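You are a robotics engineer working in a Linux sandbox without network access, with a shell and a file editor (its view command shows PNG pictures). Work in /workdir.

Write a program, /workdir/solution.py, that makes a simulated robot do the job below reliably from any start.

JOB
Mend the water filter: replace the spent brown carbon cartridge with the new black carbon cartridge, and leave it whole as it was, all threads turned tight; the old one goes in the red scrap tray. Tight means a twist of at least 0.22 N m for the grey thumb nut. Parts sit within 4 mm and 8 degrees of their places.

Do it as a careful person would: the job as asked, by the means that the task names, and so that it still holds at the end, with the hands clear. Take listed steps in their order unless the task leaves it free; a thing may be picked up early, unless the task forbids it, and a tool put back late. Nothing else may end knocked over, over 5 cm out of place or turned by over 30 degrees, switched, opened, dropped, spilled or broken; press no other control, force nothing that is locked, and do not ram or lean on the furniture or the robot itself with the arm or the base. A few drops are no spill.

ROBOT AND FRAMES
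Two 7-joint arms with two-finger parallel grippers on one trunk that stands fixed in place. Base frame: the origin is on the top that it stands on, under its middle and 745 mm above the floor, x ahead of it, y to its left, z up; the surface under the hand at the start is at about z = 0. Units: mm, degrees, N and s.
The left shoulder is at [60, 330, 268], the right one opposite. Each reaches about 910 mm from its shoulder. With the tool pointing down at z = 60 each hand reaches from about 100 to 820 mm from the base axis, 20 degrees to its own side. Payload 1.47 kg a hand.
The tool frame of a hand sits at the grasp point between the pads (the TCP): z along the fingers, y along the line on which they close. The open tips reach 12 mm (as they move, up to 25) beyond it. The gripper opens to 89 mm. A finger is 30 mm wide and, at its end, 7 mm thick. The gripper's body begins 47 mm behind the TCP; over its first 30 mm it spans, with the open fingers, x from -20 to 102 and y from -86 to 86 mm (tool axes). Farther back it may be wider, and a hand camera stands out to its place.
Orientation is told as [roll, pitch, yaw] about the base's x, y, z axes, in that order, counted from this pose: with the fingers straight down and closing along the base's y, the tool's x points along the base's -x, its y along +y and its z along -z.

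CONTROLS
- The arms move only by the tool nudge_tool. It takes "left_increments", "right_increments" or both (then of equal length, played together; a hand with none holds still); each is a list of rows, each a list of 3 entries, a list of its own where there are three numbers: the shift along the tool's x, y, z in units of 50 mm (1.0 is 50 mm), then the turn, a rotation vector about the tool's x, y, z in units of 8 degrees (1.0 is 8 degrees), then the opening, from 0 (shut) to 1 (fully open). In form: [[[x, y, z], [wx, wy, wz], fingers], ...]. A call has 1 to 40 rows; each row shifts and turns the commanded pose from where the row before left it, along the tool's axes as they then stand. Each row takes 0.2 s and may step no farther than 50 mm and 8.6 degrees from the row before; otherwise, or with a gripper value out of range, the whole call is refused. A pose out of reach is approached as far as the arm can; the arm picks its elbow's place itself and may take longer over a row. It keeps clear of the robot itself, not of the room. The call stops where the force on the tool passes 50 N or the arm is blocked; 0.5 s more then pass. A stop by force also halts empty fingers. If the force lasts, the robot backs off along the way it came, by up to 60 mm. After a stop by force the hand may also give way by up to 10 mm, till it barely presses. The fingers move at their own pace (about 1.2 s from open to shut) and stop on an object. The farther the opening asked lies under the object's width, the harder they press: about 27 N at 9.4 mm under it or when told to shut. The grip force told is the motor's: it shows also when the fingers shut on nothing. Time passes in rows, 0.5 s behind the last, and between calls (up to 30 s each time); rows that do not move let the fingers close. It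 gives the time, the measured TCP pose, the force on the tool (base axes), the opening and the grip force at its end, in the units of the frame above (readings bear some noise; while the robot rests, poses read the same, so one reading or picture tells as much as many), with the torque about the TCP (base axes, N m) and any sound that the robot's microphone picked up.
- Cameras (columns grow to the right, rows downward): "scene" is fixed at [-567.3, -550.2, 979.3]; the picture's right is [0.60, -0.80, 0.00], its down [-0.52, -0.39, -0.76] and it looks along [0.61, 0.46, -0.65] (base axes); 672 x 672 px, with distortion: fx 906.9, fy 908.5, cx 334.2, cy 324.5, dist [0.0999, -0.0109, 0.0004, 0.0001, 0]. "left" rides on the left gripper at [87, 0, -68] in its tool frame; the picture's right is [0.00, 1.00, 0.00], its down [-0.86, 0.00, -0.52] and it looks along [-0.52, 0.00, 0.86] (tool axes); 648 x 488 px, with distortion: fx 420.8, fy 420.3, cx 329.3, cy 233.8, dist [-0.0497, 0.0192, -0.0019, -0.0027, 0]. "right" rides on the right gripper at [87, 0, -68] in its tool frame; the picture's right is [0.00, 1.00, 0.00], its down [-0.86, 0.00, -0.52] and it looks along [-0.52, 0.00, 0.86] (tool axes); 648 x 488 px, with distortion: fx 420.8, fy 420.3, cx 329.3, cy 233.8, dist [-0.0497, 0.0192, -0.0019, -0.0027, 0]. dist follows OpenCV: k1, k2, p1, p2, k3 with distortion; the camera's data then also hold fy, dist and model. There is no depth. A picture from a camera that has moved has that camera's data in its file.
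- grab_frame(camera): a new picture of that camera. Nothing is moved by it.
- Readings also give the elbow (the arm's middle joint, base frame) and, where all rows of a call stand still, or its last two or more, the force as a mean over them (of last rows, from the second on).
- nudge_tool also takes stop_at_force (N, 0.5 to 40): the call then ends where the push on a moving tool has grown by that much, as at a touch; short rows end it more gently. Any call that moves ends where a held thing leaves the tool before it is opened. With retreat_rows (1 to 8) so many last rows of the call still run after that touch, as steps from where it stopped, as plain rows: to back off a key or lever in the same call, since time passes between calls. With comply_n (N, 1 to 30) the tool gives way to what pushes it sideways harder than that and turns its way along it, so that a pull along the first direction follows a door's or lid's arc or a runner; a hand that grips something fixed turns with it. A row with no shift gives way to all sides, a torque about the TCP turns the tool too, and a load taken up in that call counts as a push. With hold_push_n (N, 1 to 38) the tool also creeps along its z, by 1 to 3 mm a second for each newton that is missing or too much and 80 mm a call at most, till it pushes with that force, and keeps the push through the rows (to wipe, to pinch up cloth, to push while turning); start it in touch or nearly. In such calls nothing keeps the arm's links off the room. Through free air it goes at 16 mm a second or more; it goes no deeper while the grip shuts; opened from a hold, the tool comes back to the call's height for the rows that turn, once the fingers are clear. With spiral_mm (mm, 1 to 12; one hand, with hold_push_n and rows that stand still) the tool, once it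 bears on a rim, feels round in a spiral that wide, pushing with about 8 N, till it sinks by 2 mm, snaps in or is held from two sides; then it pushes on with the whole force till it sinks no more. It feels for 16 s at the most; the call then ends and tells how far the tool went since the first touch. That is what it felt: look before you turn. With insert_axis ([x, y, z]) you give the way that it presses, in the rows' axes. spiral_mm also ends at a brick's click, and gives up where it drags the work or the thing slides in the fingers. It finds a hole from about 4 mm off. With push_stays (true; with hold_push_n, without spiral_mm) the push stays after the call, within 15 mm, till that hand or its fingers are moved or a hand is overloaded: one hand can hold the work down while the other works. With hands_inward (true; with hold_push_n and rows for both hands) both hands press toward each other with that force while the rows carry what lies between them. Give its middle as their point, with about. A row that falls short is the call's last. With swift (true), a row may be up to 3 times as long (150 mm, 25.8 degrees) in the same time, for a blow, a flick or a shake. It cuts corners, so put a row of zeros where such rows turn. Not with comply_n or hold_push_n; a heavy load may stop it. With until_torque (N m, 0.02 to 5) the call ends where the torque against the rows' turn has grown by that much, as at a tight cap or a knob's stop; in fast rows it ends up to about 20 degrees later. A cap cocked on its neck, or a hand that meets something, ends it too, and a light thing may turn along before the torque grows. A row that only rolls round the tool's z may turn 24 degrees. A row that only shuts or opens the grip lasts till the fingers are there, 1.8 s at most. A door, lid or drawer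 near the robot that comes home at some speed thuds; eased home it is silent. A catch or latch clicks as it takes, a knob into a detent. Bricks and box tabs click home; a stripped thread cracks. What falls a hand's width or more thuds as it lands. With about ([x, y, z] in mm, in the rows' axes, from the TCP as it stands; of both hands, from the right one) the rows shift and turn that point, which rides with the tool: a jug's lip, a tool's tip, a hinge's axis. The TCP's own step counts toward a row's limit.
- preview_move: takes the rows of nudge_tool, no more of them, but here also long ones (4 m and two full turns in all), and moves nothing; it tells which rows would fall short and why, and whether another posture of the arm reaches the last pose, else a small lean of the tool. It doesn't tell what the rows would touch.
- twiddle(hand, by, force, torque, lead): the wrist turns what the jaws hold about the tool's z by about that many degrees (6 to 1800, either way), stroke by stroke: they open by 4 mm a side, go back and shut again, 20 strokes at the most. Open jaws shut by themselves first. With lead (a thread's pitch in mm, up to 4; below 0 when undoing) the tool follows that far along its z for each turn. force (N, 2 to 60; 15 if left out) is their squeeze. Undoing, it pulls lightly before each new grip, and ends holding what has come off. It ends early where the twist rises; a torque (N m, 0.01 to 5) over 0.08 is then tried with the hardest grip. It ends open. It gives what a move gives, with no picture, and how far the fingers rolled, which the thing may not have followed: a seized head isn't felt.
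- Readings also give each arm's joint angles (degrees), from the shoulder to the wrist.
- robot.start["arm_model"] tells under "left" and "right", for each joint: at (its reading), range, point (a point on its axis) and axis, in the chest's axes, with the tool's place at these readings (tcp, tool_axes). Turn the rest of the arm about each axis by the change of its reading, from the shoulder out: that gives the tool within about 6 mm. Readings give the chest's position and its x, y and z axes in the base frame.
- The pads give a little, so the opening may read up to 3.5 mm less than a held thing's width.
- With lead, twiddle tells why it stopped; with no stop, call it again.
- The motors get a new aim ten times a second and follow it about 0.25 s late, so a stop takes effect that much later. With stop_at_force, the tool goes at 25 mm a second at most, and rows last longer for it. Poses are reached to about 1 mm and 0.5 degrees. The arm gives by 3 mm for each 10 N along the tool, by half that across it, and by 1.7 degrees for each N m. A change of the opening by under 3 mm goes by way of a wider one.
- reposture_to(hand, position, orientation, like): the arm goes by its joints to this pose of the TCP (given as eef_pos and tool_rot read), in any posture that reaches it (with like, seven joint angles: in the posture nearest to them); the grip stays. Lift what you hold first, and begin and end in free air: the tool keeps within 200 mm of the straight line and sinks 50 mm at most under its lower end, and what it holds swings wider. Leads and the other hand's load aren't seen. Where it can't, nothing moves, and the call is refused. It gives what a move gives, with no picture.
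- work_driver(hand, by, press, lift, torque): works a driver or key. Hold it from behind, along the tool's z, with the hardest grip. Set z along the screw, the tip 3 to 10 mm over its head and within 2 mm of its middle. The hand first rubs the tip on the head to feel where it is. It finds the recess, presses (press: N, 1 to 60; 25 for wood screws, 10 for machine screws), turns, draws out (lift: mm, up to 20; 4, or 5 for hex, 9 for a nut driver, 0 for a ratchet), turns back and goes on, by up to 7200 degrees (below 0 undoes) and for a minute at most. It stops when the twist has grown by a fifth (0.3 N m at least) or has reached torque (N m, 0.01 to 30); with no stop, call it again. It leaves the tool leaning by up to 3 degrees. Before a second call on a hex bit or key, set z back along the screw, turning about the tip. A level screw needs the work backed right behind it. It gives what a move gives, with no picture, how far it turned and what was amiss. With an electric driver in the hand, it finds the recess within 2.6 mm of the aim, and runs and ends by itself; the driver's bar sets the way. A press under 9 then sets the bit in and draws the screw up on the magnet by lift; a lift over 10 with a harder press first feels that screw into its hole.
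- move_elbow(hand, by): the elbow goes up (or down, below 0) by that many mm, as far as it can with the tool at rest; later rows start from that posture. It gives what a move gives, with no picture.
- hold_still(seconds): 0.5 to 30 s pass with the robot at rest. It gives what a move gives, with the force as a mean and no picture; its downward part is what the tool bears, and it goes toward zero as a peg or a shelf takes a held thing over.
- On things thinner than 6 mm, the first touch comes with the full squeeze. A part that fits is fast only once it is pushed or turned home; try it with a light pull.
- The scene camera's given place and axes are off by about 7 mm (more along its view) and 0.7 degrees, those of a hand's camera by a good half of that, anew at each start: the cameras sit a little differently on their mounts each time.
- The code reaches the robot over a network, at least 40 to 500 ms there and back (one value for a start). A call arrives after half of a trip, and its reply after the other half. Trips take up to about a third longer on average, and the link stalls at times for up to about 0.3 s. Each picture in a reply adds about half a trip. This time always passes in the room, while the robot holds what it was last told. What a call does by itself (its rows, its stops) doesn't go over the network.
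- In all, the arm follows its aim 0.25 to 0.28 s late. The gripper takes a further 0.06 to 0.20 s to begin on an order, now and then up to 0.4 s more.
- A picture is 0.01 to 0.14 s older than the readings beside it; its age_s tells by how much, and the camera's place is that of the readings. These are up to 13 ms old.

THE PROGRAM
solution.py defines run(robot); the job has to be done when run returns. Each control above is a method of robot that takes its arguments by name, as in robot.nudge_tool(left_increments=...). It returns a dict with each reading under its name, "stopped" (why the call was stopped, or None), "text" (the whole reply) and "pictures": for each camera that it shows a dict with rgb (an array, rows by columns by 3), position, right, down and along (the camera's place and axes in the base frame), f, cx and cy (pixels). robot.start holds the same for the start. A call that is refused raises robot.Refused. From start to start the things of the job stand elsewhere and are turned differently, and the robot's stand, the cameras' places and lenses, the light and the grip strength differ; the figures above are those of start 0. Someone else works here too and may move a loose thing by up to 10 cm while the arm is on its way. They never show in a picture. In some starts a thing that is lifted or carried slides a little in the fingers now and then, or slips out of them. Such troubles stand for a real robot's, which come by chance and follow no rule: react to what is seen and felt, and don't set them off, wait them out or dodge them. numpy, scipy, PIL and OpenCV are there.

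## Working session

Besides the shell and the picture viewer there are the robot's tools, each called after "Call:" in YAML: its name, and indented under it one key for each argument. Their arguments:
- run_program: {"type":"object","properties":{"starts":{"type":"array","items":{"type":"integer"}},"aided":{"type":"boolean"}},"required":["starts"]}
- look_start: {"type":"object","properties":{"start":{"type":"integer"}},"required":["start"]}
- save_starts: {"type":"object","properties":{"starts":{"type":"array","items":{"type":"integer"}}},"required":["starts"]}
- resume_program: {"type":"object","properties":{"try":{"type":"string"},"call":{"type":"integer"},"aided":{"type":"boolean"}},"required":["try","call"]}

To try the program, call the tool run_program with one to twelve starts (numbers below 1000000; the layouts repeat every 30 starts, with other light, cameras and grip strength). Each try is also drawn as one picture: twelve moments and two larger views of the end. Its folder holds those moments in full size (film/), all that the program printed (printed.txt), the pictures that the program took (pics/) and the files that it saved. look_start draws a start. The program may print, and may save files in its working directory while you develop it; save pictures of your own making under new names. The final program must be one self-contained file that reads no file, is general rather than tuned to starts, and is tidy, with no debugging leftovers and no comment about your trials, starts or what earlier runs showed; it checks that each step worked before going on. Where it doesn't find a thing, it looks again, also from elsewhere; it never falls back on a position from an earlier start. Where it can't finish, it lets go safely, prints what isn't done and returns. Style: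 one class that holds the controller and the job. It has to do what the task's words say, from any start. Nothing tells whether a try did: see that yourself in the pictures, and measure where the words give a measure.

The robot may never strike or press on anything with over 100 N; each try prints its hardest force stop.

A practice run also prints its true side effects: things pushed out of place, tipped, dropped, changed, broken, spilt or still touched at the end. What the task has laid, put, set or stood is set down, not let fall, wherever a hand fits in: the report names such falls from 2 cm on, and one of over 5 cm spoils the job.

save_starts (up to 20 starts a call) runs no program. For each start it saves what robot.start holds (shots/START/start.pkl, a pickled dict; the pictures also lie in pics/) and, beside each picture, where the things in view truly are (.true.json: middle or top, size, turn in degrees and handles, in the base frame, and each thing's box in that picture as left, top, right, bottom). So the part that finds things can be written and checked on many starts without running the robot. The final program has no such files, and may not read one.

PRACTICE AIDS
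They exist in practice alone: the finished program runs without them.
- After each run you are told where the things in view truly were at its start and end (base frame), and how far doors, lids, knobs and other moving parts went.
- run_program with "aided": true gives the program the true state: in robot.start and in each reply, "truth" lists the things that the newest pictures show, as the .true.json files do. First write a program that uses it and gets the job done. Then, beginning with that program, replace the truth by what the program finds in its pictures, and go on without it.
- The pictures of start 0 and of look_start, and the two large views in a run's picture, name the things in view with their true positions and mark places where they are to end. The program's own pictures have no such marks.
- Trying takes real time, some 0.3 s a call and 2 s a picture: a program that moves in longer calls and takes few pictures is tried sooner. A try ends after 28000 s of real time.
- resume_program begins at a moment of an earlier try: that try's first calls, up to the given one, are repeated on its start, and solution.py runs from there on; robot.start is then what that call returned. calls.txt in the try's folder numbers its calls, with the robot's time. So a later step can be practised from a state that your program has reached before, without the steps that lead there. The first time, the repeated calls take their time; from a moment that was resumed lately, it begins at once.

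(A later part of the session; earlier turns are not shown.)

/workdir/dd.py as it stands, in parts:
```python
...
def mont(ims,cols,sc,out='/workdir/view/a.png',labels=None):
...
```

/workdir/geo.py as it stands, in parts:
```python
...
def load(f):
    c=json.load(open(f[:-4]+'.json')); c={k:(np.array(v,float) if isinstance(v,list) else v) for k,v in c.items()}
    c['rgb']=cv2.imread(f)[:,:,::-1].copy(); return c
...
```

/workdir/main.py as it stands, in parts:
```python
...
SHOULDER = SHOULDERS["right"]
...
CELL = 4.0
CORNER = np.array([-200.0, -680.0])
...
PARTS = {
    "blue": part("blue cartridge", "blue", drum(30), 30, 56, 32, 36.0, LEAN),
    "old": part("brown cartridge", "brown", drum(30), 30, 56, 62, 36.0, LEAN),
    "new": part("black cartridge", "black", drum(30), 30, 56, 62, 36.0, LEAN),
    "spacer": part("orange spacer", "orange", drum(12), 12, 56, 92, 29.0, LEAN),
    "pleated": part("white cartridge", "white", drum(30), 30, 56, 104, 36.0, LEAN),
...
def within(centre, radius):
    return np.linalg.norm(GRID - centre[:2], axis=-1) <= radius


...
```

```bash
cd /workdir && sed -n 820,1049p main.py; cat dev.py; cat build.sh lg.sh; cat ev.py
```

```text
        if not self.move(self.pose + lift * RISE, pace=10.0):
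            raise RuntimeError(f"the {spec.label} does not come free")

    def let_go(self):
        spec, self.held = PARTS[self.held.name], None
        self.fingers(spec.width + 18)
        self.move(self.pose + 30 * RISE, pace=12.0)

    def set_down(self, place, colour):
        """Stand the held part on a place that has to show a colour; tells whether that was done."""
        name = self.held.name
        spec = PARTS[name]
        if not self.hover(name, place, 40.0):
            return False
        view = self.photo()
        self.measure_hold(view)
        patch = place + (spec.radius + 6) * toward(self.pose[3] + np.arange(-80.0, 81.0, 10.0))
        if self.cover(view, colour, np.stack([patch, (patch + place) / 2])).mean() < 0.6:
            return False
        self.move(self.carrying_pose(place + 15 * UP), pace=12.0)
        if self.feel_down(25.0) and abs(self.foot()[2] - place[2]) < 7:
            self.lying[name] = np.r_[self.foot()[:2], place[2]]
            self.let_go()
            return True
        self.move(self.pose + 40 * RISE, pace=12.0)
        return False

    def park(self):
        label = PARTS[self.held.name].label
        if not any(self.set_down(place, "wood") for place in self.parking_places(self.held.name)):
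            raise RuntimeError(f"there is no free place for the {label}")

    def scrap(self):
        for _ in range(3):
            spots = [self.tray] + [self.tray + 24 * toward(angle) for angle in np.arange(0.0, 360.0, 60.0)]
            charts = self.charts()
            merits = [max(self.headings("old", spot, charts), default=(-99,))[0] for spot in spots]
            merits[0] += 12
            if any(self.set_down(spots[k], "red") for k in np.argsort(merits)[:-3:-1]):
                return
            self.tray = self.search(self.find_tray, self.tray, 200.0, "red tray")
        raise RuntimeError("the old cartridge cannot be set into the red tray")

    def aim_at_rod(self):
        """Bring the held part just over the rod's tip, in line with it."""
        name = self.held.name
        for _ in range(3):
            seat = self.axis + PARTS[name].seat * UP
            if not self.hover(name, seat, ROD_TOP + 18 - seat[2], without="blue"):
                raise RuntimeError(f"the {PARTS[name].label} cannot be brought over the filter")
            view = self.photo()
            self.measure_hold(view)
            if self.filter_in_place(view):
                self.move(self.carrying_pose(self.axis + (ROD_TOP + 6) * UP), pace=10.0)
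                self.trim()
                return
            self.sight_filter()
        raise RuntimeError("the rod is not where the filter is seen")

    def filter_in_place(self, view):
        sections = [self.bare_rod()] if PARTS[self.held.name].lean else [BASE]
        x, support = self.fit([view], sections, lambda x: (self.axis + np.r_[x, 0], np.eye(3), self.mount),
                              np.array([1.0, 1.0]), (2.0, 1.2, 0.8))
        return support.mean() > 0.25 and np.linalg.norm(x) < 2.5

    def thread_on(self, goal):
        """Lower the held part along the rod until its underside is about at a height."""
        for _ in range(4):
            self.aim_at_rod()
            if self.feel_down(self.foot()[2] - ROD_TOP + 5, 3.0):
                down = (hand_axes(self.pose).T @ -UP).tolist()
                self.play(self.still(5), hold_push_n=6.0, spiral_mm=5.0, insert_axis=down)
                self.pose[:3] = self.measured()[0]
                self.check_hold()
            for force in (4.0, 6.0, 8.0):
                if self.foot()[2] > ROD_TOP - 3:
                    break
                if self.feel_down(self.foot()[2] - goal + 5, force) and self.foot()[2] < goal + 3:
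                    return
                self.move(self.pose + np.r_[self.force()[:2] / 7.0, 1.0, 0, 0])
            self.move(self.pose + (ROD_TOP + 18 - self.foot()[2]) * RISE, pace=10.0)
        raise RuntimeError(f"the {PARTS[self.held.name].label} does not go onto the rod")

    def install(self):
        name = self.held.name
        spec = PARTS[name]
        if name == "nut":
            self.thread_on(spec.seat + PITCH * THREAD_TURN / 360 + 2)
            self.held = None
            self.stack.append(name)
            self.screw_tight()
            self.fingers(spec.width + 18)
            self.move(self.pose + 30 * RISE, pace=12.0)
        elif name == "cap":
            self.push_on_cap()
            self.stack.append(name)
            self.let_go()
        else:
            self.thread_on(spec.seat)
            self.stack.append(name)
            self.let_go()

    def push_on_cap(self):
        seat = PARTS["cap"].seat
        for _ in range(4):
            self.aim_at_rod()
            self.feel_down(self.foot()[2] - seat + 4, 3.0)
            self.play(self.still(5), hold_push_n=14.0, spiral_mm=4.0)
            self.pose[:3] = self.measured()[0]
            self.check_hold()
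            if self.foot()[2] < seat + 2.5:
                return
            self.move(self.pose + 20 * RISE, pace=10.0)
        raise RuntimeError("the end cap does not go onto the rod")

    def stroke(self, heading, turn=24.0, **options):
        """Turn the gripped nut to a heading, following its thread; returns how far it went."""
        start = self.pose.copy()
        goal = start + (heading - start[3]) * np.array([0, 0, PITCH / 360, 1, 0])
        self.move(goal, turn=turn, **options)
        return abs(self.pose[3] - start[3])

    def regrip_nut(self, heading):
        self.fingers(PARTS["nut"].width + 11)
        self.move(np.r_[self.pose[:3], heading, 0.0], turn=24.0)
        if not self.squeeze("nut"):
            raise RuntimeError("the fingers have lost the thumb nut")

    def nut_holds(self):
        """Whether the thread resists a light pull."""
        self.play(self.still(3))
        before = self.force()[2]
        self.move(self.pose + 2.5 * RISE, self.pose + 2.5 * RISE, self.pose + 2.5 * RISE)
        pull = before - self.force()[2]
        self.move(self.pose - 2.5 * RISE)
        return pull > 1.8

    def stroke_range(self):
        low, high = self.sweep(self.pose[2])
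        ends = []
        for end in (low, high):
            for heading in np.linspace(end, self.pose[3], 12):
                if self.reachable([np.r_[self.pose[:3], heading, 0.0]]):
                    break
            ends.append(heading)
        if ends[1] - ends[0] < 30:
            raise RuntimeError("the wrist cannot turn the thumb nut")
        return ends

    def unscrew(self):
        """Undo the gripped nut until it is free of the thread; returns the place of its underside."""
        low, high = self.stroke_range()
        start = self.pose[2]
        total = self.stroke(high)
        while total < THREAD_TURN or self.nut_holds():
            if total > 2 * THREAD_TURN:
                raise RuntimeError("the thumb nut does not come off")
            self.regrip_nut(low)
            total += max(self.stroke(high), 20.0)
        return np.r_[self.pose[:2], PARTS["nut"].seat + self.pose[2] - start]

    def twist(self):
        self.play(self.still(4))
        return abs(self.reading["right_ft_torque"][2])

    def screw_tight(self):
        """Run the gripped nut down its thread, then tighten it while pressing the loose filter to the table."""
        low, high = self.stroke_range()
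        total = 0.0
        while True:
            brisk = THREAD_TURN - 150 - total
            if brisk > 20:
                total += self.stroke(max(low, self.pose[3] - brisk), until_torque=0.15)
            else:
                total += self.stroke(low, turn=6.0, until_torque=0.1)
            if self.reading["stopped"] and total > THREAD_TURN - 400:
                break
            if total > 1.5 * THREAD_TURN:
                raise RuntimeError("the thumb nut does not draw tight")
            if self.pose[3] < low + 5:
                self.regrip_nut(high)
        if self.pose[3] < low + 50:
            self.regrip_nut(min(high, low + 120))
        self.feel_down(10.0, 15.0)
        for _ in range(16):
            if self.twist() >= TIGHT:
                break
            self.move(self.pose - (0, 0, 0, 3.0, 0))
        else:
            raise RuntimeError("the thumb nut is not tight")
        self.move(self.pose + 3 * RISE)

    # ---------------------------------------------------------------- the job

    def transfer(self, name, deliver):
        for _ in range(4):
            try:
                self.pick(name)
                deliver()
                return
            except LookupError as slip:
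                print(slip)
                self.fingers(PARTS[name].width + 18)
                self.sight_part(name)
        raise RuntimeError(f"the {PARTS[name].label} keeps slipping")

    def steps(self):
        steps = [(f"take off the {PARTS[name].label}", name, self.park) for name in COVERS]
        steps.append(("put the brown cartridge in the red tray", "old", self.scrap))
        return steps + [(f"fit the {PARTS[name].label}", name, self.install) for name in ["new"] + COVERS[::-1]]

    def work(self):
        steps = self.steps()
        try:
            self.make_room()
            self.survey()
            while steps:
                _, name, deliver = steps[0]
                if deliver == self.install:
                    self.sight_filter()
                self.transfer(name, deliver)
                steps.pop(0)
            self.sight_filter()
            print("The filter is mended.")
        except (RuntimeError, self.robot.Refused) as trouble:
            print(f"Stopped: {trouble}. Not done: {'; '.join(step[0] for step in steps)}.")


def run(robot):
    FilterRepair(robot).work()


# ================= development wrapper =================
import pickle, time, os, traceback
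DEV = {}
class Proxy:
    def __init__(s, robot, log):
        s.r = robot; s.log = log; s.start = robot.start; s.Refused = robot.Refused; s.n = DEV.get('call', 0); s.truth = {}; s.t0 = time.time(); s.pic = None
    def __getattr__(s, name):
        f = getattr(s.r, name)
        def call(**kw):
            s.n += 1
            short = {k: (len(v) if k.endswith('increments') else v) for k, v in kw.items() if k not in ('camera', 'like', 'orientation', 'insert_axis')}
            try: l = f(**kw)
            except s.Refused as e:
                s.log('%d %s %s REFUSED %s' % (s.n, name, short, e)); raise
            if name == 'grab_frame':
                s.pic = s.n; s.truth = {t['name']: t for t in l.get('truth') or []}
                s.log('%d photo' % s.n); return l
            if name == 'preview_move':
                if 'every row' not in l['text']: s.log('%d preview %s' % (s.n, l['text'][:260].replace('\n', ' ')))
                return l
            skip = ('left_', 'right_', 'chest', 'clock', 'right joints', 'left joints', 'head', 'stops so far')
            ex = ' | '.join(t[:220] for t in l['text'].split('\n') if t and not t.startswith(skip))
            s.log('%d t=%.0f/%.0f %s %s p%s r%s F%s T%s w%s q%s %s' % (s.n, l['clock'], time.time() - s.t0, name[:5], ' '.join('%s=%s' % (k[:7], v) for k, v in short.items()), l['right_eef_pos'], [round(v) for v in l['right_tool_rot']], l['right_ft_force'], l['right_ft_torque'][2], l['right_gripper_width'], [round(v) for v in l['right_joint angles']], ex))
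            return l
        return call
TRUE = dict(blue='blue mineral cartridge', old='spent brown carbon cartridge', new='new black carbon cartridge', spacer='orange spacer disc', pleated='white pleated cartridge', housing='clear filter housing', nut='grey thumb nut', cap='yellow end cap')
STATE = ('pose', 'opening', 'mount', 'ground', 'axis', 'spout', 'tray', 'stack', 'lying', 'held')
class Dev(FilterRepair):
    def __init__(s, robot):
        s.file = open('log.txt', 'w'); s.events = []; s.done = 0
        super().__init__(Proxy(robot, s.log))
    def log(s, *a):
        print(*a, file=s.file); s.file.flush()
    def true(s, name):
        t = s.robot.truth.get(TRUE[name])
        return None if t is None else np.array(t['centre']) - PARTS[name].height / 2 * UP
    def true_axis(s):
        t = s.robot.truth.get('water filter base')
        return None if t is None else np.r_[(np.array(t['centre']) - 11.5 * toward(t['yaw'] + 90))[:2], 0]
    def record(s, kind, **kw):
        s.events.append(dict(kind=kind, pic=s.robot.pic, truth=s.robot.truth, reading={k: v for k, v in s.reading.items() if k.startswith('right')}, state=pickle.loads(pickle.dumps({k: getattr(s, k) for k in STATE if k != 'ground'})), **kw))
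        pickle.dump(s.events, open('events.pkl', 'wb'))
    def find_part(s, view, name, guess, radius):
        s.record('part', name=name, guess=guess, radius=radius)
        p = super().find_part(view, name, guess, radius); t = s.true(name)
        s.log('  PART', name, None if p is None else p.round(1), 'true', t, 'guess', guess.round(1))
        if DEV.get('help') and t is not None and radius < 100 and np.linalg.norm(t - guess) < radius and (p is None or np.linalg.norm(p - t) > 2.5):
            s.log('  HELPED'); p = t
        return p
    def find_filter(s, view, radius=130):
        s.record('filter')
        p = super().find_filter(view, radius); t = s.true('blue')
        s.log('  FILTER', s.stack[-1], None if p is None else p.round(1), 'blue', t, 'base', (s.robot.truth.get('water filter base') or {}).get('centre'), (s.robot.truth.get('water filter base') or {}).get('yaw'))
        if DEV.get('help') and t is not None and (p is None or np.linalg.norm((p - t)[:2]) > 4):
            s.log('  HELPED'); p = t * (1, 1, 0)
        return p
    def measure_hold(s, view):
        s.record('hold'); n = s.held.name; a = s.foot(); keep = s.held.foot, s.held.axes
        super().measure_hold(view); t = s.true(n)
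        s.log('  HOLD', n, 'prior', a.round(1), 'fit', s.foot().round(1), 'true', t, 'tilt', (s.robot.truth.get(TRUE[n]) or {}).get('tilt'), 'lean', s.carrying_pose(a)[4].round(1))
        if DEV.get('help') and t is not None and np.linalg.norm(s.foot() - t) > 1.5:
            s.held.foot, s.held.axes = keep
            if np.linalg.norm(a - t) > 2.5:
                s.log('  SLID', (t - a).round(1)); s.held.foot = keep[0] + s.measured()[1].T @ (t - a)
    def reachable(s, poses):
        ok = super().reachable(poses)
        if not ok: s.log('     to', poses[-1].round())
        return ok
    def screw_tight(s):
        super().screw_tight()
    def filter_in_place(s, view):
        s.record('inplace'); ok = super().filter_in_place(view); s.log('  INPLACE', ok)
        return ok or bool(DEV.get('help'))
    def fit(s, views, sections, model, spread, *a):
        x, sup = super().fit(views, sections, model, spread, *a)
        if len(x) != 2 or sections[-1][0] == 'any' or len(a) and a[0][0] == 2: s.log('   fit', x.round(2), sup.round(2).tolist())
        return x, sup
    def survey(s):
        if 'state' in DEV: return
        super().survey(); s.log('  SURVEY axis', s.axis.round(1), 'spout', s.spout, 'tray', s.tray.round(), 'new', s.lying['new'].round(1))
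    def make_room(s):
        if 'state' in DEV:
            st = pickle.load(open(DEV['state'], 'rb')); s.done = st.pop('done'); st.pop('call'); s.__dict__.update(st); return
        super().make_room()
    def steps(s):
        st = super().steps()
        return st[pickle.load(open(DEV['state'], 'rb'))['done']:] if 'state' in DEV else st
    def transfer(s, name, deliver):
        s.log('=== STEP', s.done, name, deliver.__name__, 'call', s.robot.n)
        pickle.dump(dict({k: getattr(s, k) for k in STATE}, done=s.done, call=s.robot.n), open('state%d.pkl' % s.done, 'wb'))
        super().transfer(name, deliver); s.done += 1
        if s.done == DEV.get('until'): raise RuntimeError('dev stop')
def run(robot):
    d = Dev(robot)
    try: d.work()
    except Exception:
        d.log(traceback.format_exc()); print(traceback.format_exc()[-600:])
#!/bin/bash
# usage: build.sh "help=1" [extra.py]
cd /workdir; cat main.py dev.py $2 > solution.py; echo "DEV.update($1)" >> solution.py; python3 -m py_compile solution.py
#!/bin/bash
# lg.sh run from to [width]
awk -v a=$2 -v b=$3 '{ if ($1 ~ /^[0-9]+$/) n=$1; if (n>=a && n<=b) print }' $1/log.txt | grep -v ' photo$' | sed -E 's/nudge right_i=//; s/stopped in row ([0-9]+) \(right hand\): the force on the tool changed.*/TOUCH/; s/right hand would fall short: //; s/, /,/g' | tr -s ' ' | cut -c1-${4:-170}
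import pickle,glob,json,copy,sys,importlib
from main import *
from dd import mont
import geo
TRUE = dict(blue='blue mineral cartridge', old='spent brown carbon cartridge', new='new black carbon cartridge', spacer='orange spacer disc', pleated='white pleated cartridge', housing='clear filter housing', nut='grey thumb nut', cap='yellow end cap')
def events(run,kinds=None):
    for e in pickle.load(open(f'{run}/events.pkl','rb')):
        if kinds and e['kind'] not in kinds: continue
        e['run']=run; yield e
def picfile(run,n):
    calls=[int(l.split()[0]) for l in open(run+'/log.txt') if l.strip().endswith(' photo')]
    fs=sorted(glob.glob(run+'/pics/*_right.png'),key=lambda f:int(f.split('/')[-1].split('_')[0]))
    return fs[len(fs)-len(calls)+calls.index(n)]
def setup(e):
    j=FilterRepair(SimpleNamespace(start=e['reading'])); j.__dict__.update(copy.deepcopy(e['state']))
    try: j.ground=pickle.load(open(e['run']+'/state0.pkl','rb'))['ground']
    except Exception:
        g=sorted(glob.glob(e['run']+'/state*.pkl'))
        if g: j.ground=pickle.load(open(g[0],'rb'))['ground']
    p=geo.load(picfile(e['run'],e['pic'])); v=j.developed(p); v.rgb=p['rgb']
    return j,v
def true(e,n):
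    t=e['truth'].get(TRUE[n]); return None if t is None else np.array(t['centre'])-PARTS[n].height/2*UP
def draw(j,v,items,box=None,gain=True,sc=2):
    im=v.rgb
    if gain: im=np.uint8(255*(im/255)**.7)
    im=cv2.resize(im,None,fx=sc,fy=sc,interpolation=cv2.INTER_CUBIC); allp=[]
    for rings,o,R,col in items:
        P,N=j.outline(v,rings,o,R,j.mount); uv=j.project(v,o+P@R.T); allp.append(uv)
        for a in uv: cv2.circle(im,tuple((a*sc+(sc-1)/2).round().astype(int)),1,col,-1)
    if box:
        c=np.vstack(allp).mean(0); c=np.clip(c,np.array(box)/2,v.size-np.array(box)/2); x0,y0=((c-np.array(box)/2)*sc).astype(int); im=im[y0:y0+box[1]*sc,x0:x0+box[0]*sc]
    return im
```

```bash
cd /workdir && ls runs; grep -l "hardest press" runs/*/log.txt runs/*/printed.txt 2>/dev/null; for d in runs/012_*; do echo $d; grep -n -m2 "hardest press" $d/log.txt | cut -c1-400; grep -c HELPED $d/log.txt; done
```

```text
003_start1
004_start1
005_start1
006_start1
007_start1
008_start1
009_start1
010_start0
010_start11
010_start13
010_start14
010_start17
010_start2
010_start24
010_start25
010_start26
010_start3
010_start5
010_start6
011_start30
011_start31
012_start32
012_start33
012_start35
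012_start36
012_start43
012_start47
runs/012_start32/log.txt
runs/012_start33/log.txt
runs/012_start35/log.txt
runs/012_start32
192:181 t=256/552 nudge right_i=19 p[464.4, -335.1, 210.0] r[0, -35, 179] F[0.0, -0.2, 0.2] T0.0 w55.6 q[-19, 19, 21, 97, -4, 100, 5] the right wrist leant on something, up to 39 N | hardest press of base, trunk or arm so far: 35 N | stopped in row 16 (right hand): the arm was blocked (hand on something outside); the commanded pose is now the measured one
193:183 t=257/555 nudge right_i=7 p[464.8, -325.6, 209.7] r[0, -35, 174] F[0.5, 0.7, -1.0] T-0.02 w55.6 q[-19, 19, 20, 97, -2, 100, 9] the right wrist leant on something, up to 53 N | hardest press of base, trunk or arm so far: 49 N | stopped in row 3 (right hand): the arm was blocked (hand on something outside); the commanded pose is now the measured one
0
runs/012_start33
194:183 t=295/583 nudge right_i=8 p[455.0, -219.6, 238.1] r[0, -35, 179] F[-0.5, 0.6, 0.2] T-0.04 w56.1 q[-13, 19, 28, 94, 1, 102, 17] the right wrist leant on something, up to 68 N | hardest press of base, trunk or arm so far: 32 N | stopped in row 3 (right hand): the arm was blocked; the commanded pose is now the measured one
195:185 t=297/586 nudge right_i=8 p[474.0, -219.2, 215.5] r[0, -34, 166] F[0.1, 0.2, -0.9] T-0.01 w56.1 q[-14, 20, 25, 96, 6, 97, 26] the right wrist leant on something, up to 55 N | hardest press of base, trunk or arm so far: 52 N | stopped in row 4 (right hand): the arm was blocked (hand on something outside); the commanded pose is now the measured one
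1
runs/012_start35
190:182 t=269/528 nudge right_i=8 p[466.0, -260.7, 262.6] r[0, -35, -176] F[-0.5, 0.0, -0.4] T0.01 w54.6 q[4, 18, 5, 88, 1, 108, 5] the right wrist leant on something, up to 49 N | hardest press of base, trunk or arm so far: 47 N | stopped in row 3 (right hand): the arm was blocked (hand on something outside); the commanded pose is now the measured one
191:184 t=270/531 nudge right_i=11 p[466.2, -259.0, 261.6] r[0, -35, -180] F[-0.4, 0.3, -0.7] T0.01 w54.6 q[4, 18, 4, 89, 3, 108, 8] the right wrist leant on something, up to 22 N | hardest press of base, trunk or arm so far: 47 N | stopped in row 3 (right hand): the arm was blocked; the commanded pose is now the measured one
2
runs/012_start36
1
runs/012_start43
0
runs/012_start47
0
```

```bash
cd /workdir && for d in runs/011_* runs/012_* runs/010_*; do echo $d $(grep -c "leant on" $d/log.txt 2>/dev/null); done; grep -h "leant on" runs/012_*/log.txt | cut -c1-200; ./lg.sh runs/012_start32 172 195 230
```

```text
runs/011_start30 0
runs/011_start31 6
runs/012_start32 10
runs/012_start33 4
runs/012_start35 6
runs/012_start36 0
runs/012_start43 0
runs/012_start47 0
runs/010_start0
runs/010_start11
runs/010_start13
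runs/010_start14
runs/010_start17
runs/010_start2
runs/010_start24
runs/010_start25
runs/010_start26
runs/010_start3
runs/010_start5
runs/010_start6
181 t=256/552 nudge right_i=19 p[464.4, -335.1, 210.0] r[0, -35, 179] F[0.0, -0.2, 0.2] T0.0 w55.6 q[-19, 19, 21, 97, -4, 100, 5] the right wrist leant on something, up to 39 N | hardest press of base
183 t=257/555 nudge right_i=7 p[464.8, -325.6, 209.7] r[0, -35, 174] F[0.5, 0.7, -1.0] T-0.02 w55.6 q[-19, 19, 20, 97, -2, 100, 9] the right wrist leant on something, up to 53 N | hardest press of bas
185 t=259/557 nudge right_i=7 p[463.4, -336.8, 210.7] r[1, -36, 177] F[-2.9, 1.7, 0.0] T0.01 w55.6 q[-18, 19, 20, 97, -4, 101, 6] the right wrist leant on something, up to 115 N | hardest press of bas
187 t=260/559 nudge right_i=26 p[463.4, -341.0, 210.4] r[1, -36, 180] F[0.8, 0.5, -0.5] T0.02 w55.6 q[-18, 19, 20, 97, -5, 101, 4] the right wrist leant on something, up to 38 N | hardest press of bas
189 t=262/562 nudge right_i=8 p[451.5, -331.8, 206.9] r[0, -36, 172] F[0.0, -0.1, -0.1] T-0.01 w55.6 q[-19, 17, 19, 100, 0, 99, 9] the right wrist leant on something, up to 56 N | hardest press of bas
251 t=360/710 nudge right_i=20 p[455.7, -341.2, 236.2] r[0, -34, 178] F[-0.1, -0.3, 0.0] T-0.02 w74.0 q[-10, 15, 9, 97, -2, 102, 2] the right wrist leant on something, up to 40 N | hardest press of ba
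253 t=363/713 nudge right_i=7 p[463.2, -345.3, 169.1] r[0, -35, 158] F[0.1, -0.3, -0.5] T0.02 w74.0 q[-12, 19, 6, 103, 7, 92, 14] the right wrist leant on something, up to 46 N | hardest press of base
255 t=365/715 nudge right_i=7 p[466.3, -346.9, 137.2] r[0, -35, 172] F[-0.5, -0.3, -0.1] T-0.01 w74.0 q[-10, 23, 8, 103, 0, 90, 5] the right wrist leant on something, up to 42 N | hardest press of bas
257 t=366/718 nudge right_i=26 p[465.4, -353.5, 137.2] r[1, -35, 175] F[-1.2, 0.3, 0.0] T-0.02 w74.0 q[-10, 23, 8, 103, -2, 90, 3] the right wrist leant on something, up to 22 N | hardest press of bas
259 t=367/720 nudge right_i=7 p[466.8, -342.7, 136.6] r[0, -35, 170] F[0.2, -0.2, 0.1] T-0.04 w74.0 q[-10, 23, 7, 103, 1, 89, 7] the right wrist leant on something, up to 39 N | hardest press of base,
181 t=292/580 nudge right_i=22 p[455.5, -210.9, 251.0] r[0, -35, 172] F[0.0, 0.0, 0.9] T0.02 w56.1 q[-13, 18, 28, 93, 5, 103, 23] the right wrist leant on something, up to 73 N | stopped in row 17 (ri
183 t=295/583 nudge right_i=8 p[455.0, -219.6, 238.1] r[0, -35, 179] F[-0.5, 0.6, 0.2] T-0.04 w56.1 q[-13, 19, 28, 94, 1, 102, 17] the right wrist leant on something, up to 68 N | hardest press of bas
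185 t=297/586 nudge right_i=8 p[474.0, -219.2, 215.5] r[0, -34, 166] F[0.1, 0.2, -0.9] T-0.01 w56.1 q[-14, 20, 25, 96, 6, 97, 26] the right wrist leant on something, up to 55 N | hardest press of base
187 t=302/592 nudge right_i=18 p[234.7, -342.6, 64.7] r[2, -35, -96] F[-0.9, 0.4, 0.5] T-0.01 w56.1 q[3, -32, 33, 177, -16, 52, -44] the right wrist leant on something, up to 14 N | hardest press of b
180 t=267/526 nudge right_i=23 p[467.2, -272.1, 263.0] r[0, -35, -172] F[-0.2, -1.0, -0.7] T0.01 w54.6 q[4, 18, 5, 88, -2, 109, 1] the right wrist leant on something, up to 68 N | stopped in row 18 (r
182 t=269/528 nudge right_i=8 p[466.0, -260.7, 262.6] r[0, -35, -176] F[-0.5, 0.0, -0.4] T0.01 w54.6 q[4, 18, 5, 88, 1, 108, 5] the right wrist leant on something, up to 49 N | hardest press of base, 
184 t=270/531 nudge right_i=11 p[466.2, -259.0, 261.6] r[0, -35, -180] F[-0.4, 0.3, -0.7] T0.01 w54.6 q[4, 18, 4, 89, 3, 108, 8] the right wrist leant on something, up to 22 N | hardest press of base,
186 t=276/540 nudge right_i=24 p[469.5, -278.0, 69.1] r[0, -35, -43] F[0.6, -1.0, 0.1] T-0.04 w54.6 q[6, 3, 9, 148, -76, 31, -54] the right wrist leant on something, up to 23 N | hardest press of base
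244 t=364/665 nudge right_i=22 p[455.9, -269.9, 252.5] r[0, -35, -171] F[0.3, -0.5, 0.7] T-0.03 w73.7 q[28, 17, -23, 93, 4, 106, -4] the right wrist leant on something, up to 35 N | hardest press of b
246 t=367/668 nudge right_i=8 p[457.0, -269.2, 226.0] r[-1, -34, 177] F[-0.9, 0.4, -0.5] T0.02 w73.7 q[27, 17, -25, 98, 10, 101, 3] the right wrist leant on something, up to 46 N | hardest press of ba
172 t=242/533 1 p[183.4,-85.7,166.2] r[0,-35,-166] F[-0.7,-0.2,0.2] T0.01 w73.6 q[-2,-14,47,138,26,85,17] 
 PART spacer [179.6 -86.8 92. ] true [180. -87. 92.] guess [180. -86.5 92. ]
174 t=244/536 2 p[184.6,-86.4,137.7] r[0,-35,-166] F[1.0,-0.2,0.7] T0.0 w73.6 q[-2,-10,49,141,25,79,18] 
175 t=245/536 1 p[182.2,-86.4,136.7] r[0,-35,-166] F[0.4,0.1,0.1] T0.01 w73.6 q[-2,-10,49,141,25,79,18] 
176 t=246/538 4 stop_at=4.0 p[181.1,-85.5,121.1] r[0,-35,-166] F[0.2,0.6,0.9] T0.0 w73.6 q[-2,-8,50,142,24,75,19] 
177 t=247/538 1 p[182.6,-86.0,121.0] r[0,-35,-166] F[-0.1,0.5,0.0] T0.0 w73.6 q[-2,-7,50,142,24,75,19] 
178 t=248/541 1 p[183.2,-86.7,121.4] r[0,-35,-166] F[-1.0,0.5,-0.2] T0.0 w55.6 q[-2,-7,50,142,24,75,19] 
179 t=251/545 11 p[181.9,-86.5,223.0] r[0,-35,-166] F[-0.1,0.3,-0.3] T0.02 w55.6 q[-2,-21,44,133,27,96,17] 
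181 t=256/552 19 p[464.4,-335.1,210.0] r[0,-35,179] F[0.0,-0.2,0.2] T0.0 w55.6 q[-19,19,21,97,-4,100,5] the right wrist leant on something,up to 39 N | hardest press of base,trunk or arm so far: 35 N | stopped in row 16 (right han
183 t=257/555 7 p[464.8,-325.6,209.7] r[0,-35,174] F[0.5,0.7,-1.0] T-0.02 w55.6 q[-19,19,20,97,-2,100,9] the right wrist leant on something,up to 53 N | hardest press of base,trunk or arm so far: 49 N | stopped in row 3 (right han
185 t=259/557 7 p[463.4,-336.8,210.7] r[1,-36,177] F[-2.9,1.7,0.0] T0.01 w55.6 q[-18,19,20,97,-4,101,6] the right wrist leant on something,up to 115 N | hardest press of base,trunk or arm so far: 112 N | stopped in row 2 (right ha
187 t=260/559 26 p[463.4,-341.0,210.4] r[1,-36,180] F[0.8,0.5,-0.5] T0.02 w55.6 q[-18,19,20,97,-5,101,4] the right wrist leant on something,up to 38 N | hardest press of base,trunk or arm so far: 112 N | stopped in row 2 (right ha
189 t=262/562 8 p[451.5,-331.8,206.9] r[0,-36,172] F[0.0,-0.1,-0.1] T-0.01 w55.6 q[-19,17,19,100,0,99,9] the right wrist leant on something,up to 56 N | hardest press of base,trunk or arm so far: 112 N | stopped in row 3 (right ha
191 t=268/571 22 p[467.6,-345.4,68.6] r[0,-34,38] F[-0.6,0.1,-1.4] T-0.04 w55.6 q[-20,1,13,151,84,23,57] hardest press of base,trunk or arm so far: 112 N
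192 t=268/572 1 p[467.9,-345.4,68.7] r[0,-34,38] F[1.0,-0.6,0.1] T0.01 w55.6 q[-20,1,13,151,84,23,58] hardest press of base,trunk or arm so far: 112 N
 fit [-0.27 -0.52 0.02 0.2 ] [[0.95]]
 HOLD spacer prior [ 470.4 -343.2 39.3] fit [ 470.8 -343.6 39.4] true [ 470. -344. 40.] tilt 1 lean 35.1
194 t=270/576 3 p[466.5,-345.9,43.6] r[0,-34,38] F[-0.3,0.3,-0.7] T-0.03 w55.6 q[-20,6,13,149,92,22,48] hardest press of base,trunk or arm so far: 112 N
195 t=272/580 6 stop_at=4.0 p[467.2,-346.6,29.4] r[0,-34,38] F[-0.3,0.4,1.2] T0.0 w55.6 q[-20,9,13,148,96,22,44] hardest press of base,trunk or arm so far: 112 N | TOUCH
```

```bash
cd /workdir && ./lg.sh runs/012_start33 178 192 200; ./lg.sh runs/012_start35 178 190 200; cat runs/012_start32/printed.txt; ls runs/012_start32; head -c 1500 truth_all.txt
```

```text
178 t=284/564 1 p[181.8,54.6,121.5] r[0,-35,163] F[-0.5,0.0,1.8] T-0.01 w56.1 q[7,7,50,134,34,57,51] 
179 t=287/571 11 p[181.5,54.6,225.6] r[0,-35,163] F[0.7,-0.6,-0.6] T0.0 w56.1 q[2,-8,50,126,40,78,53] 
181 t=292/580 22 p[455.5,-210.9,251.0] r[0,-35,172] F[0.0,0.0,0.9] T0.02 w56.1 q[-13,18,28,93,5,103,23] the right wrist leant on something,up to 73 N | stopped in row 17 (right hand): the arm was bloc
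183 t=295/583 8 p[455.0,-219.6,238.1] r[0,-35,179] F[-0.5,0.6,0.2] T-0.04 w56.1 q[-13,19,28,94,1,102,17] the right wrist leant on something,up to 68 N | hardest press of base,trunk or arm so far: 32 N
185 t=297/586 8 p[474.0,-219.2,215.5] r[0,-34,166] F[0.1,0.2,-0.9] T-0.01 w56.1 q[-14,20,25,96,6,97,26] the right wrist leant on something,up to 55 N | hardest press of base,trunk or arm so far: 52 N 
187 t=302/592 18 p[234.7,-342.6,64.7] r[2,-35,-96] F[-0.9,0.4,0.5] T-0.01 w56.1 q[3,-32,33,177,-16,52,-44] the right wrist leant on something,up to 14 N | hardest press of base,trunk or arm so far: 52
188 t=303/594 1 p[235.5,-342.8,64.7] r[2,-35,-96] F[0.9,0.6,-0.8] T0.02 w56.1 q[3,-32,33,177,-16,52,-44] hardest press of base,trunk or arm so far: 52 N
 fit [-1.71 0.22 1.71 0.15] [[0.92]]
 HOLD spacer prior [ 236. -345.4 35.2] fit [ 236. -347.7 34.8] true [ 236. -346. 35.] tilt 2 lean 35.2
190 t=305/598 3 p[235.7,-342.7,40.8] r[2,-35,-96] F[-0.3,0.1,-0.2] T0.0 w56.1 q[-3,-24,37,177,-22,45,-38] hardest press of base,trunk or arm so far: 52 N
191 t=306/600 6 stop_at=4.0 p[235.6,-343.3,29.5] r[2,-35,-96] F[-0.3,-0.1,-1.6] T0.0 w56.1 q[-6,-20,38,176,-27,42,-33] hardest press of base,trunk or arm so far: 52 N | TOUCH
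192 t=308/602 1 p[235.7,-343.2,29.5] r[2,-35,-96] F[0.3,0.3,0.5] T-0.02 w74.0 q[-6,-20,38,176,-27,42,-33] hardest press of base,trunk or arm so far: 52 N
178 t=262/518 11 p[166.0,23.7,224.6] r[0,-35,-106] F[1.0,-0.5,-0.4] T-0.04 w54.6 q[40,13,37,104,-5,100,6] 
180 t=267/526 23 p[467.2,-272.1,263.0] r[0,-35,-172] F[-0.2,-1.0,-0.7] T0.01 w54.6 q[4,18,5,88,-2,109,1] the right wrist leant on something,up to 68 N | stopped in row 18 (right hand): the arm was blo
182 t=269/528 8 p[466.0,-260.7,262.6] r[0,-35,-176] F[-0.5,0.0,-0.4] T0.01 w54.6 q[4,18,5,88,1,108,5] the right wrist leant on something,up to 49 N | hardest press of base,trunk or arm so far: 47 N | 
184 t=270/531 11 p[466.2,-259.0,261.6] r[0,-35,-180] F[-0.4,0.3,-0.7] T0.01 w54.6 q[4,18,4,89,3,108,8] the right wrist leant on something,up to 22 N | hardest press of base,trunk or arm so far: 47 N |
186 t=276/540 24 p[469.5,-278.0,69.1] r[0,-35,-43] F[0.6,-1.0,0.1] T-0.04 w54.6 q[6,3,9,148,-76,31,-54] the right wrist leant on something,up to 23 N | hardest press of base,trunk or arm so far: 47 N
187 t=277/542 1 p[469.0,-278.2,69.0] r[0,-35,-43] F[-0.6,-0.9,0.2] T-0.01 w54.6 q[6,3,9,148,-76,31,-54] hardest press of base,trunk or arm so far: 47 N
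 fit [ 2.48 -0.41 3.99 0.67] [[0.53]]
 HOLD spacer prior [ 471.2 -280.3 39.9] fit [ 470.9 -280.5 35.2] true [ 471. -280. 35.] tilt 3 lean 35.8
189 t=278/545 2 p[470.1,-277.6,49.1] r[0,-36,-43] F[-0.2,0.1,0.0] T-0.01 w54.6 q[6,7,9,147,-81,31,-48] hardest press of base,trunk or arm so far: 47 N
190 t=280/547 6 stop_at=4.0 p[470.4,-277.2,35.5] r[0,-36,-43] F[-0.5,-0.9,0.7] T-0.01 w54.6 q[7,10,9,146,-85,31,-44] hardest press of base,trunk or arm so far: 47 N | TOUCH
The filter is mended.
calls.txt
events.pkl
film
film.png
log.txt
pics
printed.txt
solution.py
state0.pkl
state1.pkl
state10.pkl
state11.pkl
state2.pkl
state3.pkl
state4.pkl
state5.pkl
state6.pkl
state7.pkl
state8.pkl
state9.pkl
--- 0 [371.4, 123.7, 389.2] [0.0, 0.0, 0.0] [347.3, -180.7, 389.8] [0.0, 0.0, 0.0] [0.1, 0.1, 268.0] [-567.3 -550.2  979.3] [60.0, 330.0, 0.0]
    green tray [247.0, -269.0, 6.0] [130.0, 130.0, 12.0] -96.0 [0.0, 12.0]
    new black carbon cartridge [103.0, -221.0, 15.0] [56.0, 56.0, 30.0] -158.0 [0.0, 30.0]
    purifier scrap [261.0, 190.0, 4.0] [124.0, 124.0] -90.0 None
    red scrap tray [261.0, 190.0, 6.0] [130.0, 130.0, 12.0] -90.0 [0.0, 12.0]
    water filter base [157.0, -12.0, 91.0] [132.0, 155.0, 181.0] -108.0 [0.0, 181.0]
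    water filter leaflet [478.0, 9.0, 133.0] [420.0, 193.0, 265.0] -99.0 [0.0, 265.0]
    blue mineral cartridge [146.0, -8.0, 47.0] [56.0, 56.0, 30.0] -108.0 [32.0, 62.0]
    clear filter housing [146.0, -8.0, 94.0] [75.0, 75.0, 124.0] -108.0 [32.0, 156.0]
    spent brown carbon cartridge [146.0, -8.0, 77.0] [56.0, 56.0, 30.0] -108.0 [62.0, 92.0]
    orange spacer disc [146.0, -8.0, 98.0] [56.0, 56.0, 12.0] -108.0 [92.0, 104.0]
    white pleated cartridge [146.0, -8.0, 119.0] [56.0, 56.0, 30.0] -108.0 [104.0, 134.0]
    grey thumb nut [146.0, -8.0, 163.0] [38.0, 38.0, 14.0] -108.0 [156.0, 170.0]
    yellow end cap [146.0, -8.0, 180.0] [22.0, 22.0, 16.0] -108.0 [172.0, 188.0]
--- 1 [387.0, 60.3, 355.0] [0.0, 0.0, 0.0] [342.6, -189.9, 345.1] [0.0, 0.0, 0.0] [-0.1, 0.0, 268.0] [  -78.2 -1057.7   579.6] [60.0, 330.0, 0.0]
    green tray [232.0, -242.0, 6.0] [130.0, 130.0, 12.0] -89.0 [0.0, 12.0]
    red scrap tray [261.0, 190.0, 6.0] [130.0, 130.0, 12.
```

```bash
cd /workdir && grep -h "leant on" runs/011_start31/log.txt | cut -c1-200; ls runs/012_start32/film runs/012_start32/pics | head -40; ls shots | head -40; cat dd.py | head -30
```

```text
187 t=218/415 nudge right_i=21 p[466.1, -301.6, 271.6] r[0, -35, -177] F[0.3, -0.6, 0.5] T-0.02 w54.6 q[-31, 22, 44, 88, -9, 110, 11] the right wrist leant on something, up to 37 N | stopped in row 16
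189 t=220/417 nudge right_i=8 p[466.4, -297.8, 271.3] r[1, -35, 180] F[-1.1, 0.1, -0.1] T0.01 w54.6 q[-31, 21, 43, 88, -8, 110, 14] the right wrist leant on something, up to 34 N | stopped in row 2 (r
191 t=221/418 nudge right_i=23 p[466.3, -297.5, 270.9] r[1, -35, 177] F[0.1, 0.1, -0.3] T-0.02 w54.6 q[-32, 21, 42, 89, -6, 110, 15] the right wrist leant on something, up to 16 N | stopped in row 2 (
193 t=222/420 nudge right_i=9 p[468.8, -291.9, 264.6] r[1, -34, 170] F[-0.2, -0.1, -0.8] T0.01 w54.6 q[-32, 20, 41, 90, -3, 107, 21] the right wrist leant on something, up to 39 N | stopped in row 3 (
195 t=223/421 nudge right_i=27 p[469.1, -295.7, 264.5] r[1, -34, 176] F[0.7, -0.2, -0.2] T0.0 w54.6 q[-31, 21, 42, 90, -6, 108, 16] the right wrist leant on something, up to 18 N | stopped in row 3 (r
197 t=229/428 nudge right_i=25 p[82.1, 135.5, 64.0] r[2, -34, -163] F[-1.4, 0.2, 0.0] T-0.02 w53.9 q[29, 41, 52, 112, -3, 60, 63] the right wrist leant on something, up to 10 N
runs/012_start32/film:
00_0s.png
01_22s.png
02_59s.png
03_83s.png
04_111s.png
05_146s.png
06_204s.png
07_256s.png
08_317s.png
09_406s.png
10_557s.png
11_638s.png

runs/012_start32/pics:
000_left.json
000_left.png
000_right.json
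000_right.png
000_scene.json
000_scene.png
008_right.json
008_right.png
011_right.json
011_right.png
015_right.json
015_right.png
020_right.json
020_right.png
024_right.json
024_right.png
029_right.json
029_right.png
033_right.json
033_right.png
038_right.json
038_right.png
043_right.json
043_right.png
048_right.json
0
1
10
11
12
13
14
15
16
17
18
19
2
20
21
22
23
24
25
26
27
28
29
3
4
5
6
7
8
9
import pickle,numpy as np,cv2
STARTS=[0,2,3,5,6,11,13,14,17,24,25,26]
def data(s): return pickle.load(open(f'/workdir/runs/010_start{s}/data.pkl','rb'))
def mont(ims,cols,sc,out='/workdir/view/a.png',labels=None):
    ims=[cv2.resize(np.ascontiguousarray(i if i.ndim==3 else np.dstack([i]*3)),None,fx=sc,fy=sc,interpolation=cv2.INTER_CUBIC if sc>1 else cv2.INTER_AREA) for i in ims]
    H=max(i.shape[0] for i in ims);W=max(i.shape[1] for i in ims)
    rows=(len(ims)+cols-1)//cols
    M=np.zeros((H*rows,W*cols,3),np.uint8)
    for k,i in enumerate(ims):
        if labels: cv2.putText(i,str(labels[k]),(3,12),0,0.4,(0,255,255),1)
        M[k//cols*H:k//cols*H+i.shape[0],k%cols*W:k%cols*W+i.shape[1]]=i
    cv2.imwrite(out,M[:,:,::-1])
```

View /workdir/runs/012_start32/film.png

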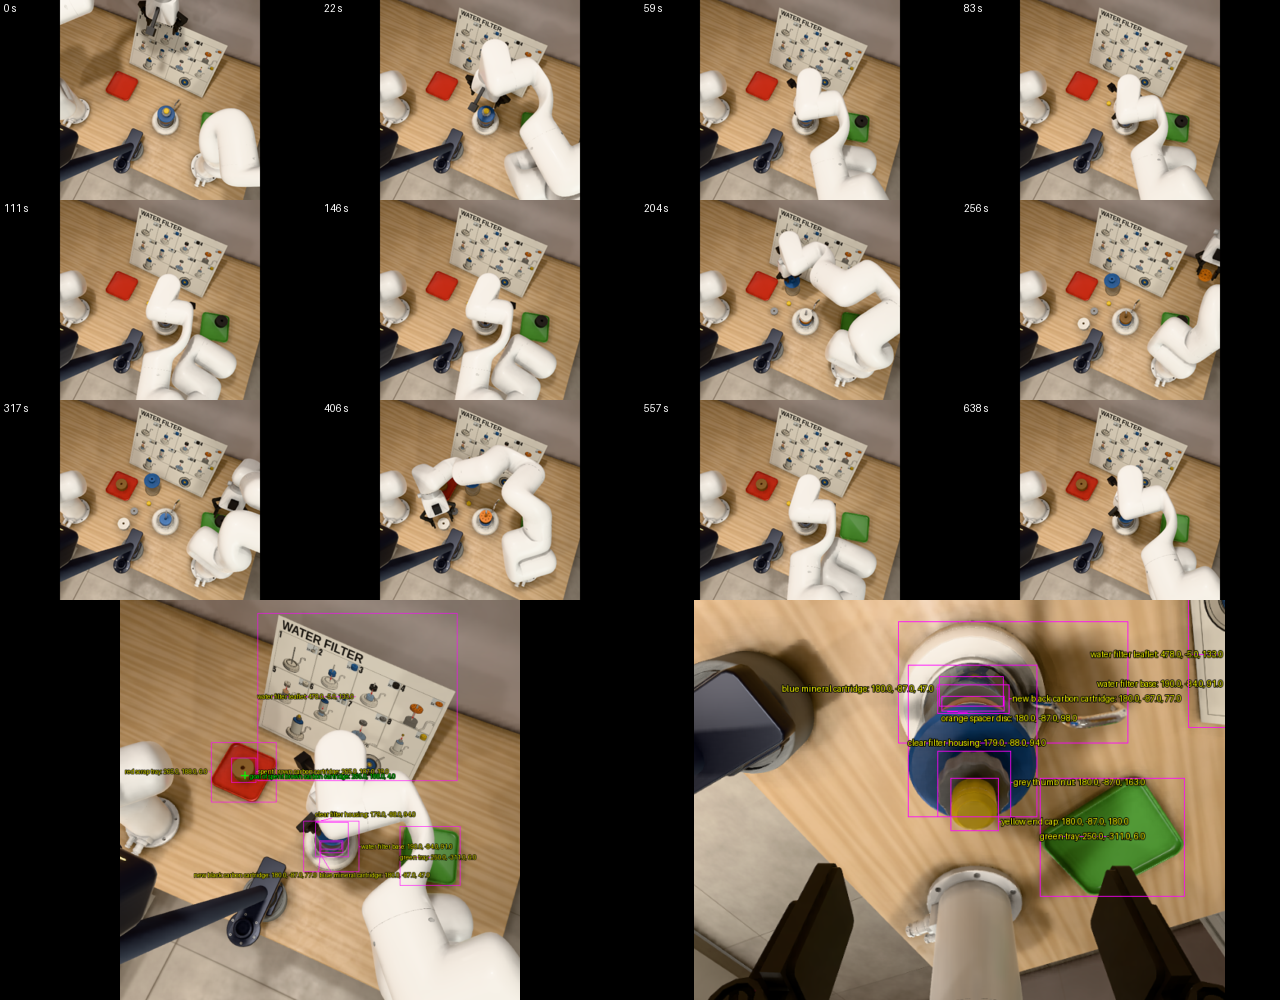

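```bash
cd /workdir && cat > t6.py <<'E'
from ev import *
ims=[];lab=[]
for r in sorted(glob.glob('runs/01[12]_*')):
    try: st=pickle.load(open(r+'/state5.pkl','rb'))
    except Exception as e: print(r,e); continue
    g=st['ground']
    im=np.dstack([np.uint8(np.clip(g,0,270)/270*255)]*3); im[(g>0)&(g<=16)]=(0,120,0)
    for n,p in st['lying'].items(): im[within(p,PARTS[n].radius)]=(255,100,0)
    im[within(st['axis'],65)]=(0,100,255)
    im[within(SHOULDER,50)]=(255,0,255)
    im=im[::-1,::-1].copy()
    ims.append(im);lab.append(r[-7:])
    print(r,[ (y,int(CORNER[0]+CELL*np.max(np.nonzero(g[:,int((y-CORNER[1])/CELL)]==0)[0]))) for y in (-500,-400,-300,300)], {n:p[:2].round().tolist() for n,p in st['lying'].items()}, st['axis'][:2].round(), st['tray'][:2].round())
mont(ims,3,1.3,labels=lab)
E
python3 t6.py; cat t4.py; cat t3.py
```

```text
import time,sys
from main import *
from dd import *
import pickle
ims=[]
for s in STARTS:
    d=data(s)
    j=FilterRepair(SimpleNamespace(start=d[0]['read'])); j.__dict__.update(pickle.load(open(f'view/st{s}.pkl','rb'))); t0=time.process_time()
    out=[]; marks=[]
    def note(name,place,without):
        h=j.headings(name,place,j.charts(without)); out.append('%s:%s/%d'%(name,'%d(%d)'%(h[0][1],h[0][0]) if h else None,len(h)))
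        if h: marks.append((name,j.grasp_pose(name,place,h[0][1])))
    sw=j.sweep(183.5)
    for n in COVERS:
        note(n,j.axis+PARTS[n].seat*UP,n); j.stack.remove(n)
        j.held=SimpleNamespace(name=n,foot=np.zeros(3),axes=np.eye(3))
        P=j.parking_places(n); j.held=None
        note(n,P[0],None); j.lying[n]=P[0]
    note('old',j.axis+62*UP,'old'); note('old',j.tray,None); note('new',j.lying['new'],'new')
    print(s,np.round(sw),' '.join(out),'%.1f'%(time.process_time()-t0))
    R=j.relief(); im=cv2.applyColorMap(np.uint8(np.clip(R,0,270)**.5*15),cv2.COLORMAP_BONE)[:,:,::-1]; im=np.ascontiguousarray(cv2.resize(im,None,fx=2,fy=2,interpolation=0))
    for n,pose in marks:
        if PARTS[n].lean:
            for p in j.body(pose,j.hand_shape(74)):
                if p[2]<pose[2]+60: c=((p[:2]-CORNER)/CELL*2).astype(int); im[c[0],c[1]]=dict(old=(255,0,0),new=(0,255,0),spacer=(255,160,0),pleated=(0,200,255))[n]
    ims.append(im[40:340,80:560][::-1,::-1])
mont(ims,3,1,labels=STARTS)
import time,sys
from main import *
from dd import *
import pickle
ims=[]
for s in STARTS:
    d=data(s); T={t['name']:t for e in d for t in e['truth']}
    j=FilterRepair(SimpleNamespace(start=d[0]['read'])); t0=time.process_time()
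    vs=[j.developed(e['pic']) for e in d]; middle=np.array([180.,-60,0])
    lid=[j.section('housing',32)]
    a=[j.locate(v,lid,middle,300) for v in vs[:3]]
    j.axis=[x for x in a if x is not None][-1]; t1=time.process_time()
    x,sup=j.fit(vs[3:],j.filter_sections(),lambda x:(j.axis+np.r_[x[6:],0],np.eye(3),x[:6]),np.array([4,4,5,.5,.5,.5,10,10]),(14,9,5,2.5,1.2,.8,.8))
    F=np.array(T['yellow end cap']['centre'][:2])
    j.mount=x[:6]; j.axis=j.axis+np.r_[x[6:],0]; t2=time.process_time()
    j.spout=j.find_spout(vs[:8]); j.chart_ground(vs[:3])
    tr=[j.find_tray(v) for v in vs[:3]]; pl=[j.find_part(v,'new',middle,330) for v in vs[:3]]; t3=time.process_time()
    e=lambda l,t:[None if p is None else (p[:2]-t[:2]).round(1).tolist() for p in l]
    print(s,'coarse',e(a,F),'cal',(j.axis[:2]-F).round(1),sup[:,1].min().round(2),'sp',j.spout-T['water filter base']['yaw']-55,'tray',e(tr,np.array(T['red scrap tray']['centre'])),'new',e(pl,np.array(T['new black carbon cartridge']['centre'])),'t %.1f %.1f %.1f'%(t1-t0,t2-t1,t3-t2))
    j.tray=[t for t in tr if t is not None][-1]; j.lying['new']=[p for p in pl if p is not None][0]; j.chart_ground(vs[:3])
    pickle.dump({k:getattr(j,k) for k in ('mount','ground','axis','spout','tray','lying')},open(f'view/st{s}.pkl','wb'))Traceback (most recent call last):
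  File "/workdir/t6.py", line 13, in <module>
    print(r,[ (y,int(CORNER[0]+CELL*np.max(np.nonzero(g[:,int((y-CORNER[1])/CELL)]==0)[0]))) for y in (-500,-400,-300,300)], {n:p[:2].round().tolist() for n,p in st['lying'].items()}, st['axis'][:2].round(), st['tray'][:2].round())
                                    ~~~~~~^^^^^^^^^^^^^^^^^^^^^^^^^^^^^^^^^^^^^^^^^^^^^^^^
    return _wrapreduction(a, np.maximum, 'max', axis, None, out,
                          keepdims=keepdims, initial=initial, where=where)
    return ufunc.reduce(obj, axis, dtype, out, **passkwargs)
           ~~~~~~~~~~~~^^^^^^^^^^^^^^^^^^^^^^^^^^^^^^^^^^^^^
ValueError: zero-size array to reduction operation maximum which has no identity
```

```bash
cd /workdir && sed -i 's/np.max(np.nonzero(g\[:,int((y-CORNER\[1\])\/CELL)\]==0)\[0\])/np.max(np.nonzero(g[:,int((y-CORNER[1])\/CELL)]==0)[0],initial=0)/' t6.py && python3 t6.py
```

```text
runs/011_start30 [(-500, -200), (-400, 604), (-300, 636), (300, 412)] {'new': [103.0, -222.0], 'cap': [263.0, 41.0], 'nut': [103.0, 121.0], 'housing': [265.0, -136.0], 'pleated': [377.0, -311.0], 'spacer': [215.0, 329.0]} [145.  -8.] [260. 192.]
runs/011_start31 [(-500, 368), (-400, 636), (-300, 636), (300, 488)] {'new': [232.0, -243.0], 'cap': [169.0, 88.0], 'nut': [360.0, -312.0], 'housing': [72.0, -103.0], 'pleated': [72.0, 134.0], 'spacer': [279.0, -393.0]} [205. -40.] [260. 190.]
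runs/012_start32 [(-500, 636), (-400, 636), (-300, 636), (300, 432)] {'new': [284.0, -328.0], 'cap': [233.0, 24.0], 'nut': [169.0, 72.0], 'housing': [312.0, 39.0], 'pleated': [89.0, 88.0], 'spacer': [470.0, -345.0]} [180. -86.] [264. 188.]
runs/012_start33 [(-500, -200), (-400, 596), (-300, 636), (300, 384)] {'new': [99.0, -97.0], 'cap': [247.0, -105.0], 'nut': [392.0, -201.0], 'housing': [393.0, -311.0], 'pleated': [137.0, -216.0], 'spacer': [236.0, -346.0]} [180.  56.] [260. 240.]
runs/012_start35 [(-500, 188), (-400, 588), (-300, 636), (300, 460)] {'new': [282.0, -292.0], 'cap': [265.0, 104.0], 'nut': [152.0, 151.0], 'housing': [232.0, -103.0], 'pleated': [72.0, -183.0], 'spacer': [472.0, -280.0]} [165.  21.] [272. 238.]
runs/012_start36 [(-500, 636), (-400, 636), (-300, 636), (300, 452)] {'new': [206.0, -313.0], 'cap': [280.0, -8.0], 'nut': [184.0, 7.0], 'housing': [72.0, -119.0], 'pleated': [104.0, 89.0], 'spacer': [233.0, -440.0]} [ 228. -117.] [265. 148.]
runs/012_start43 [(-500, -200), (-400, 588), (-300, 604), (300, 320)] {'new': [23.0, -197.0], 'cap': [103.0, -120.0], 'nut': [360.0, -184.0], 'housing': [312.0, -280.0], 'pleated': [440.0, -200.0], 'spacer': [137.0, -247.0]} [166.  61.] [212. 262.]
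runs/012_start47 [(-500, -200), (-400, 608), (-300, 608), (300, 432)] {'new': [47.0, -216.0], 'cap': [168.0, 86.0], 'nut': [89.0, 135.0], 'housing': [375.0, -297.0], 'pleated': [215.0, -393.0], 'spacer': [248.0, 54.0]} [159. -44.] [220. 228.]
```

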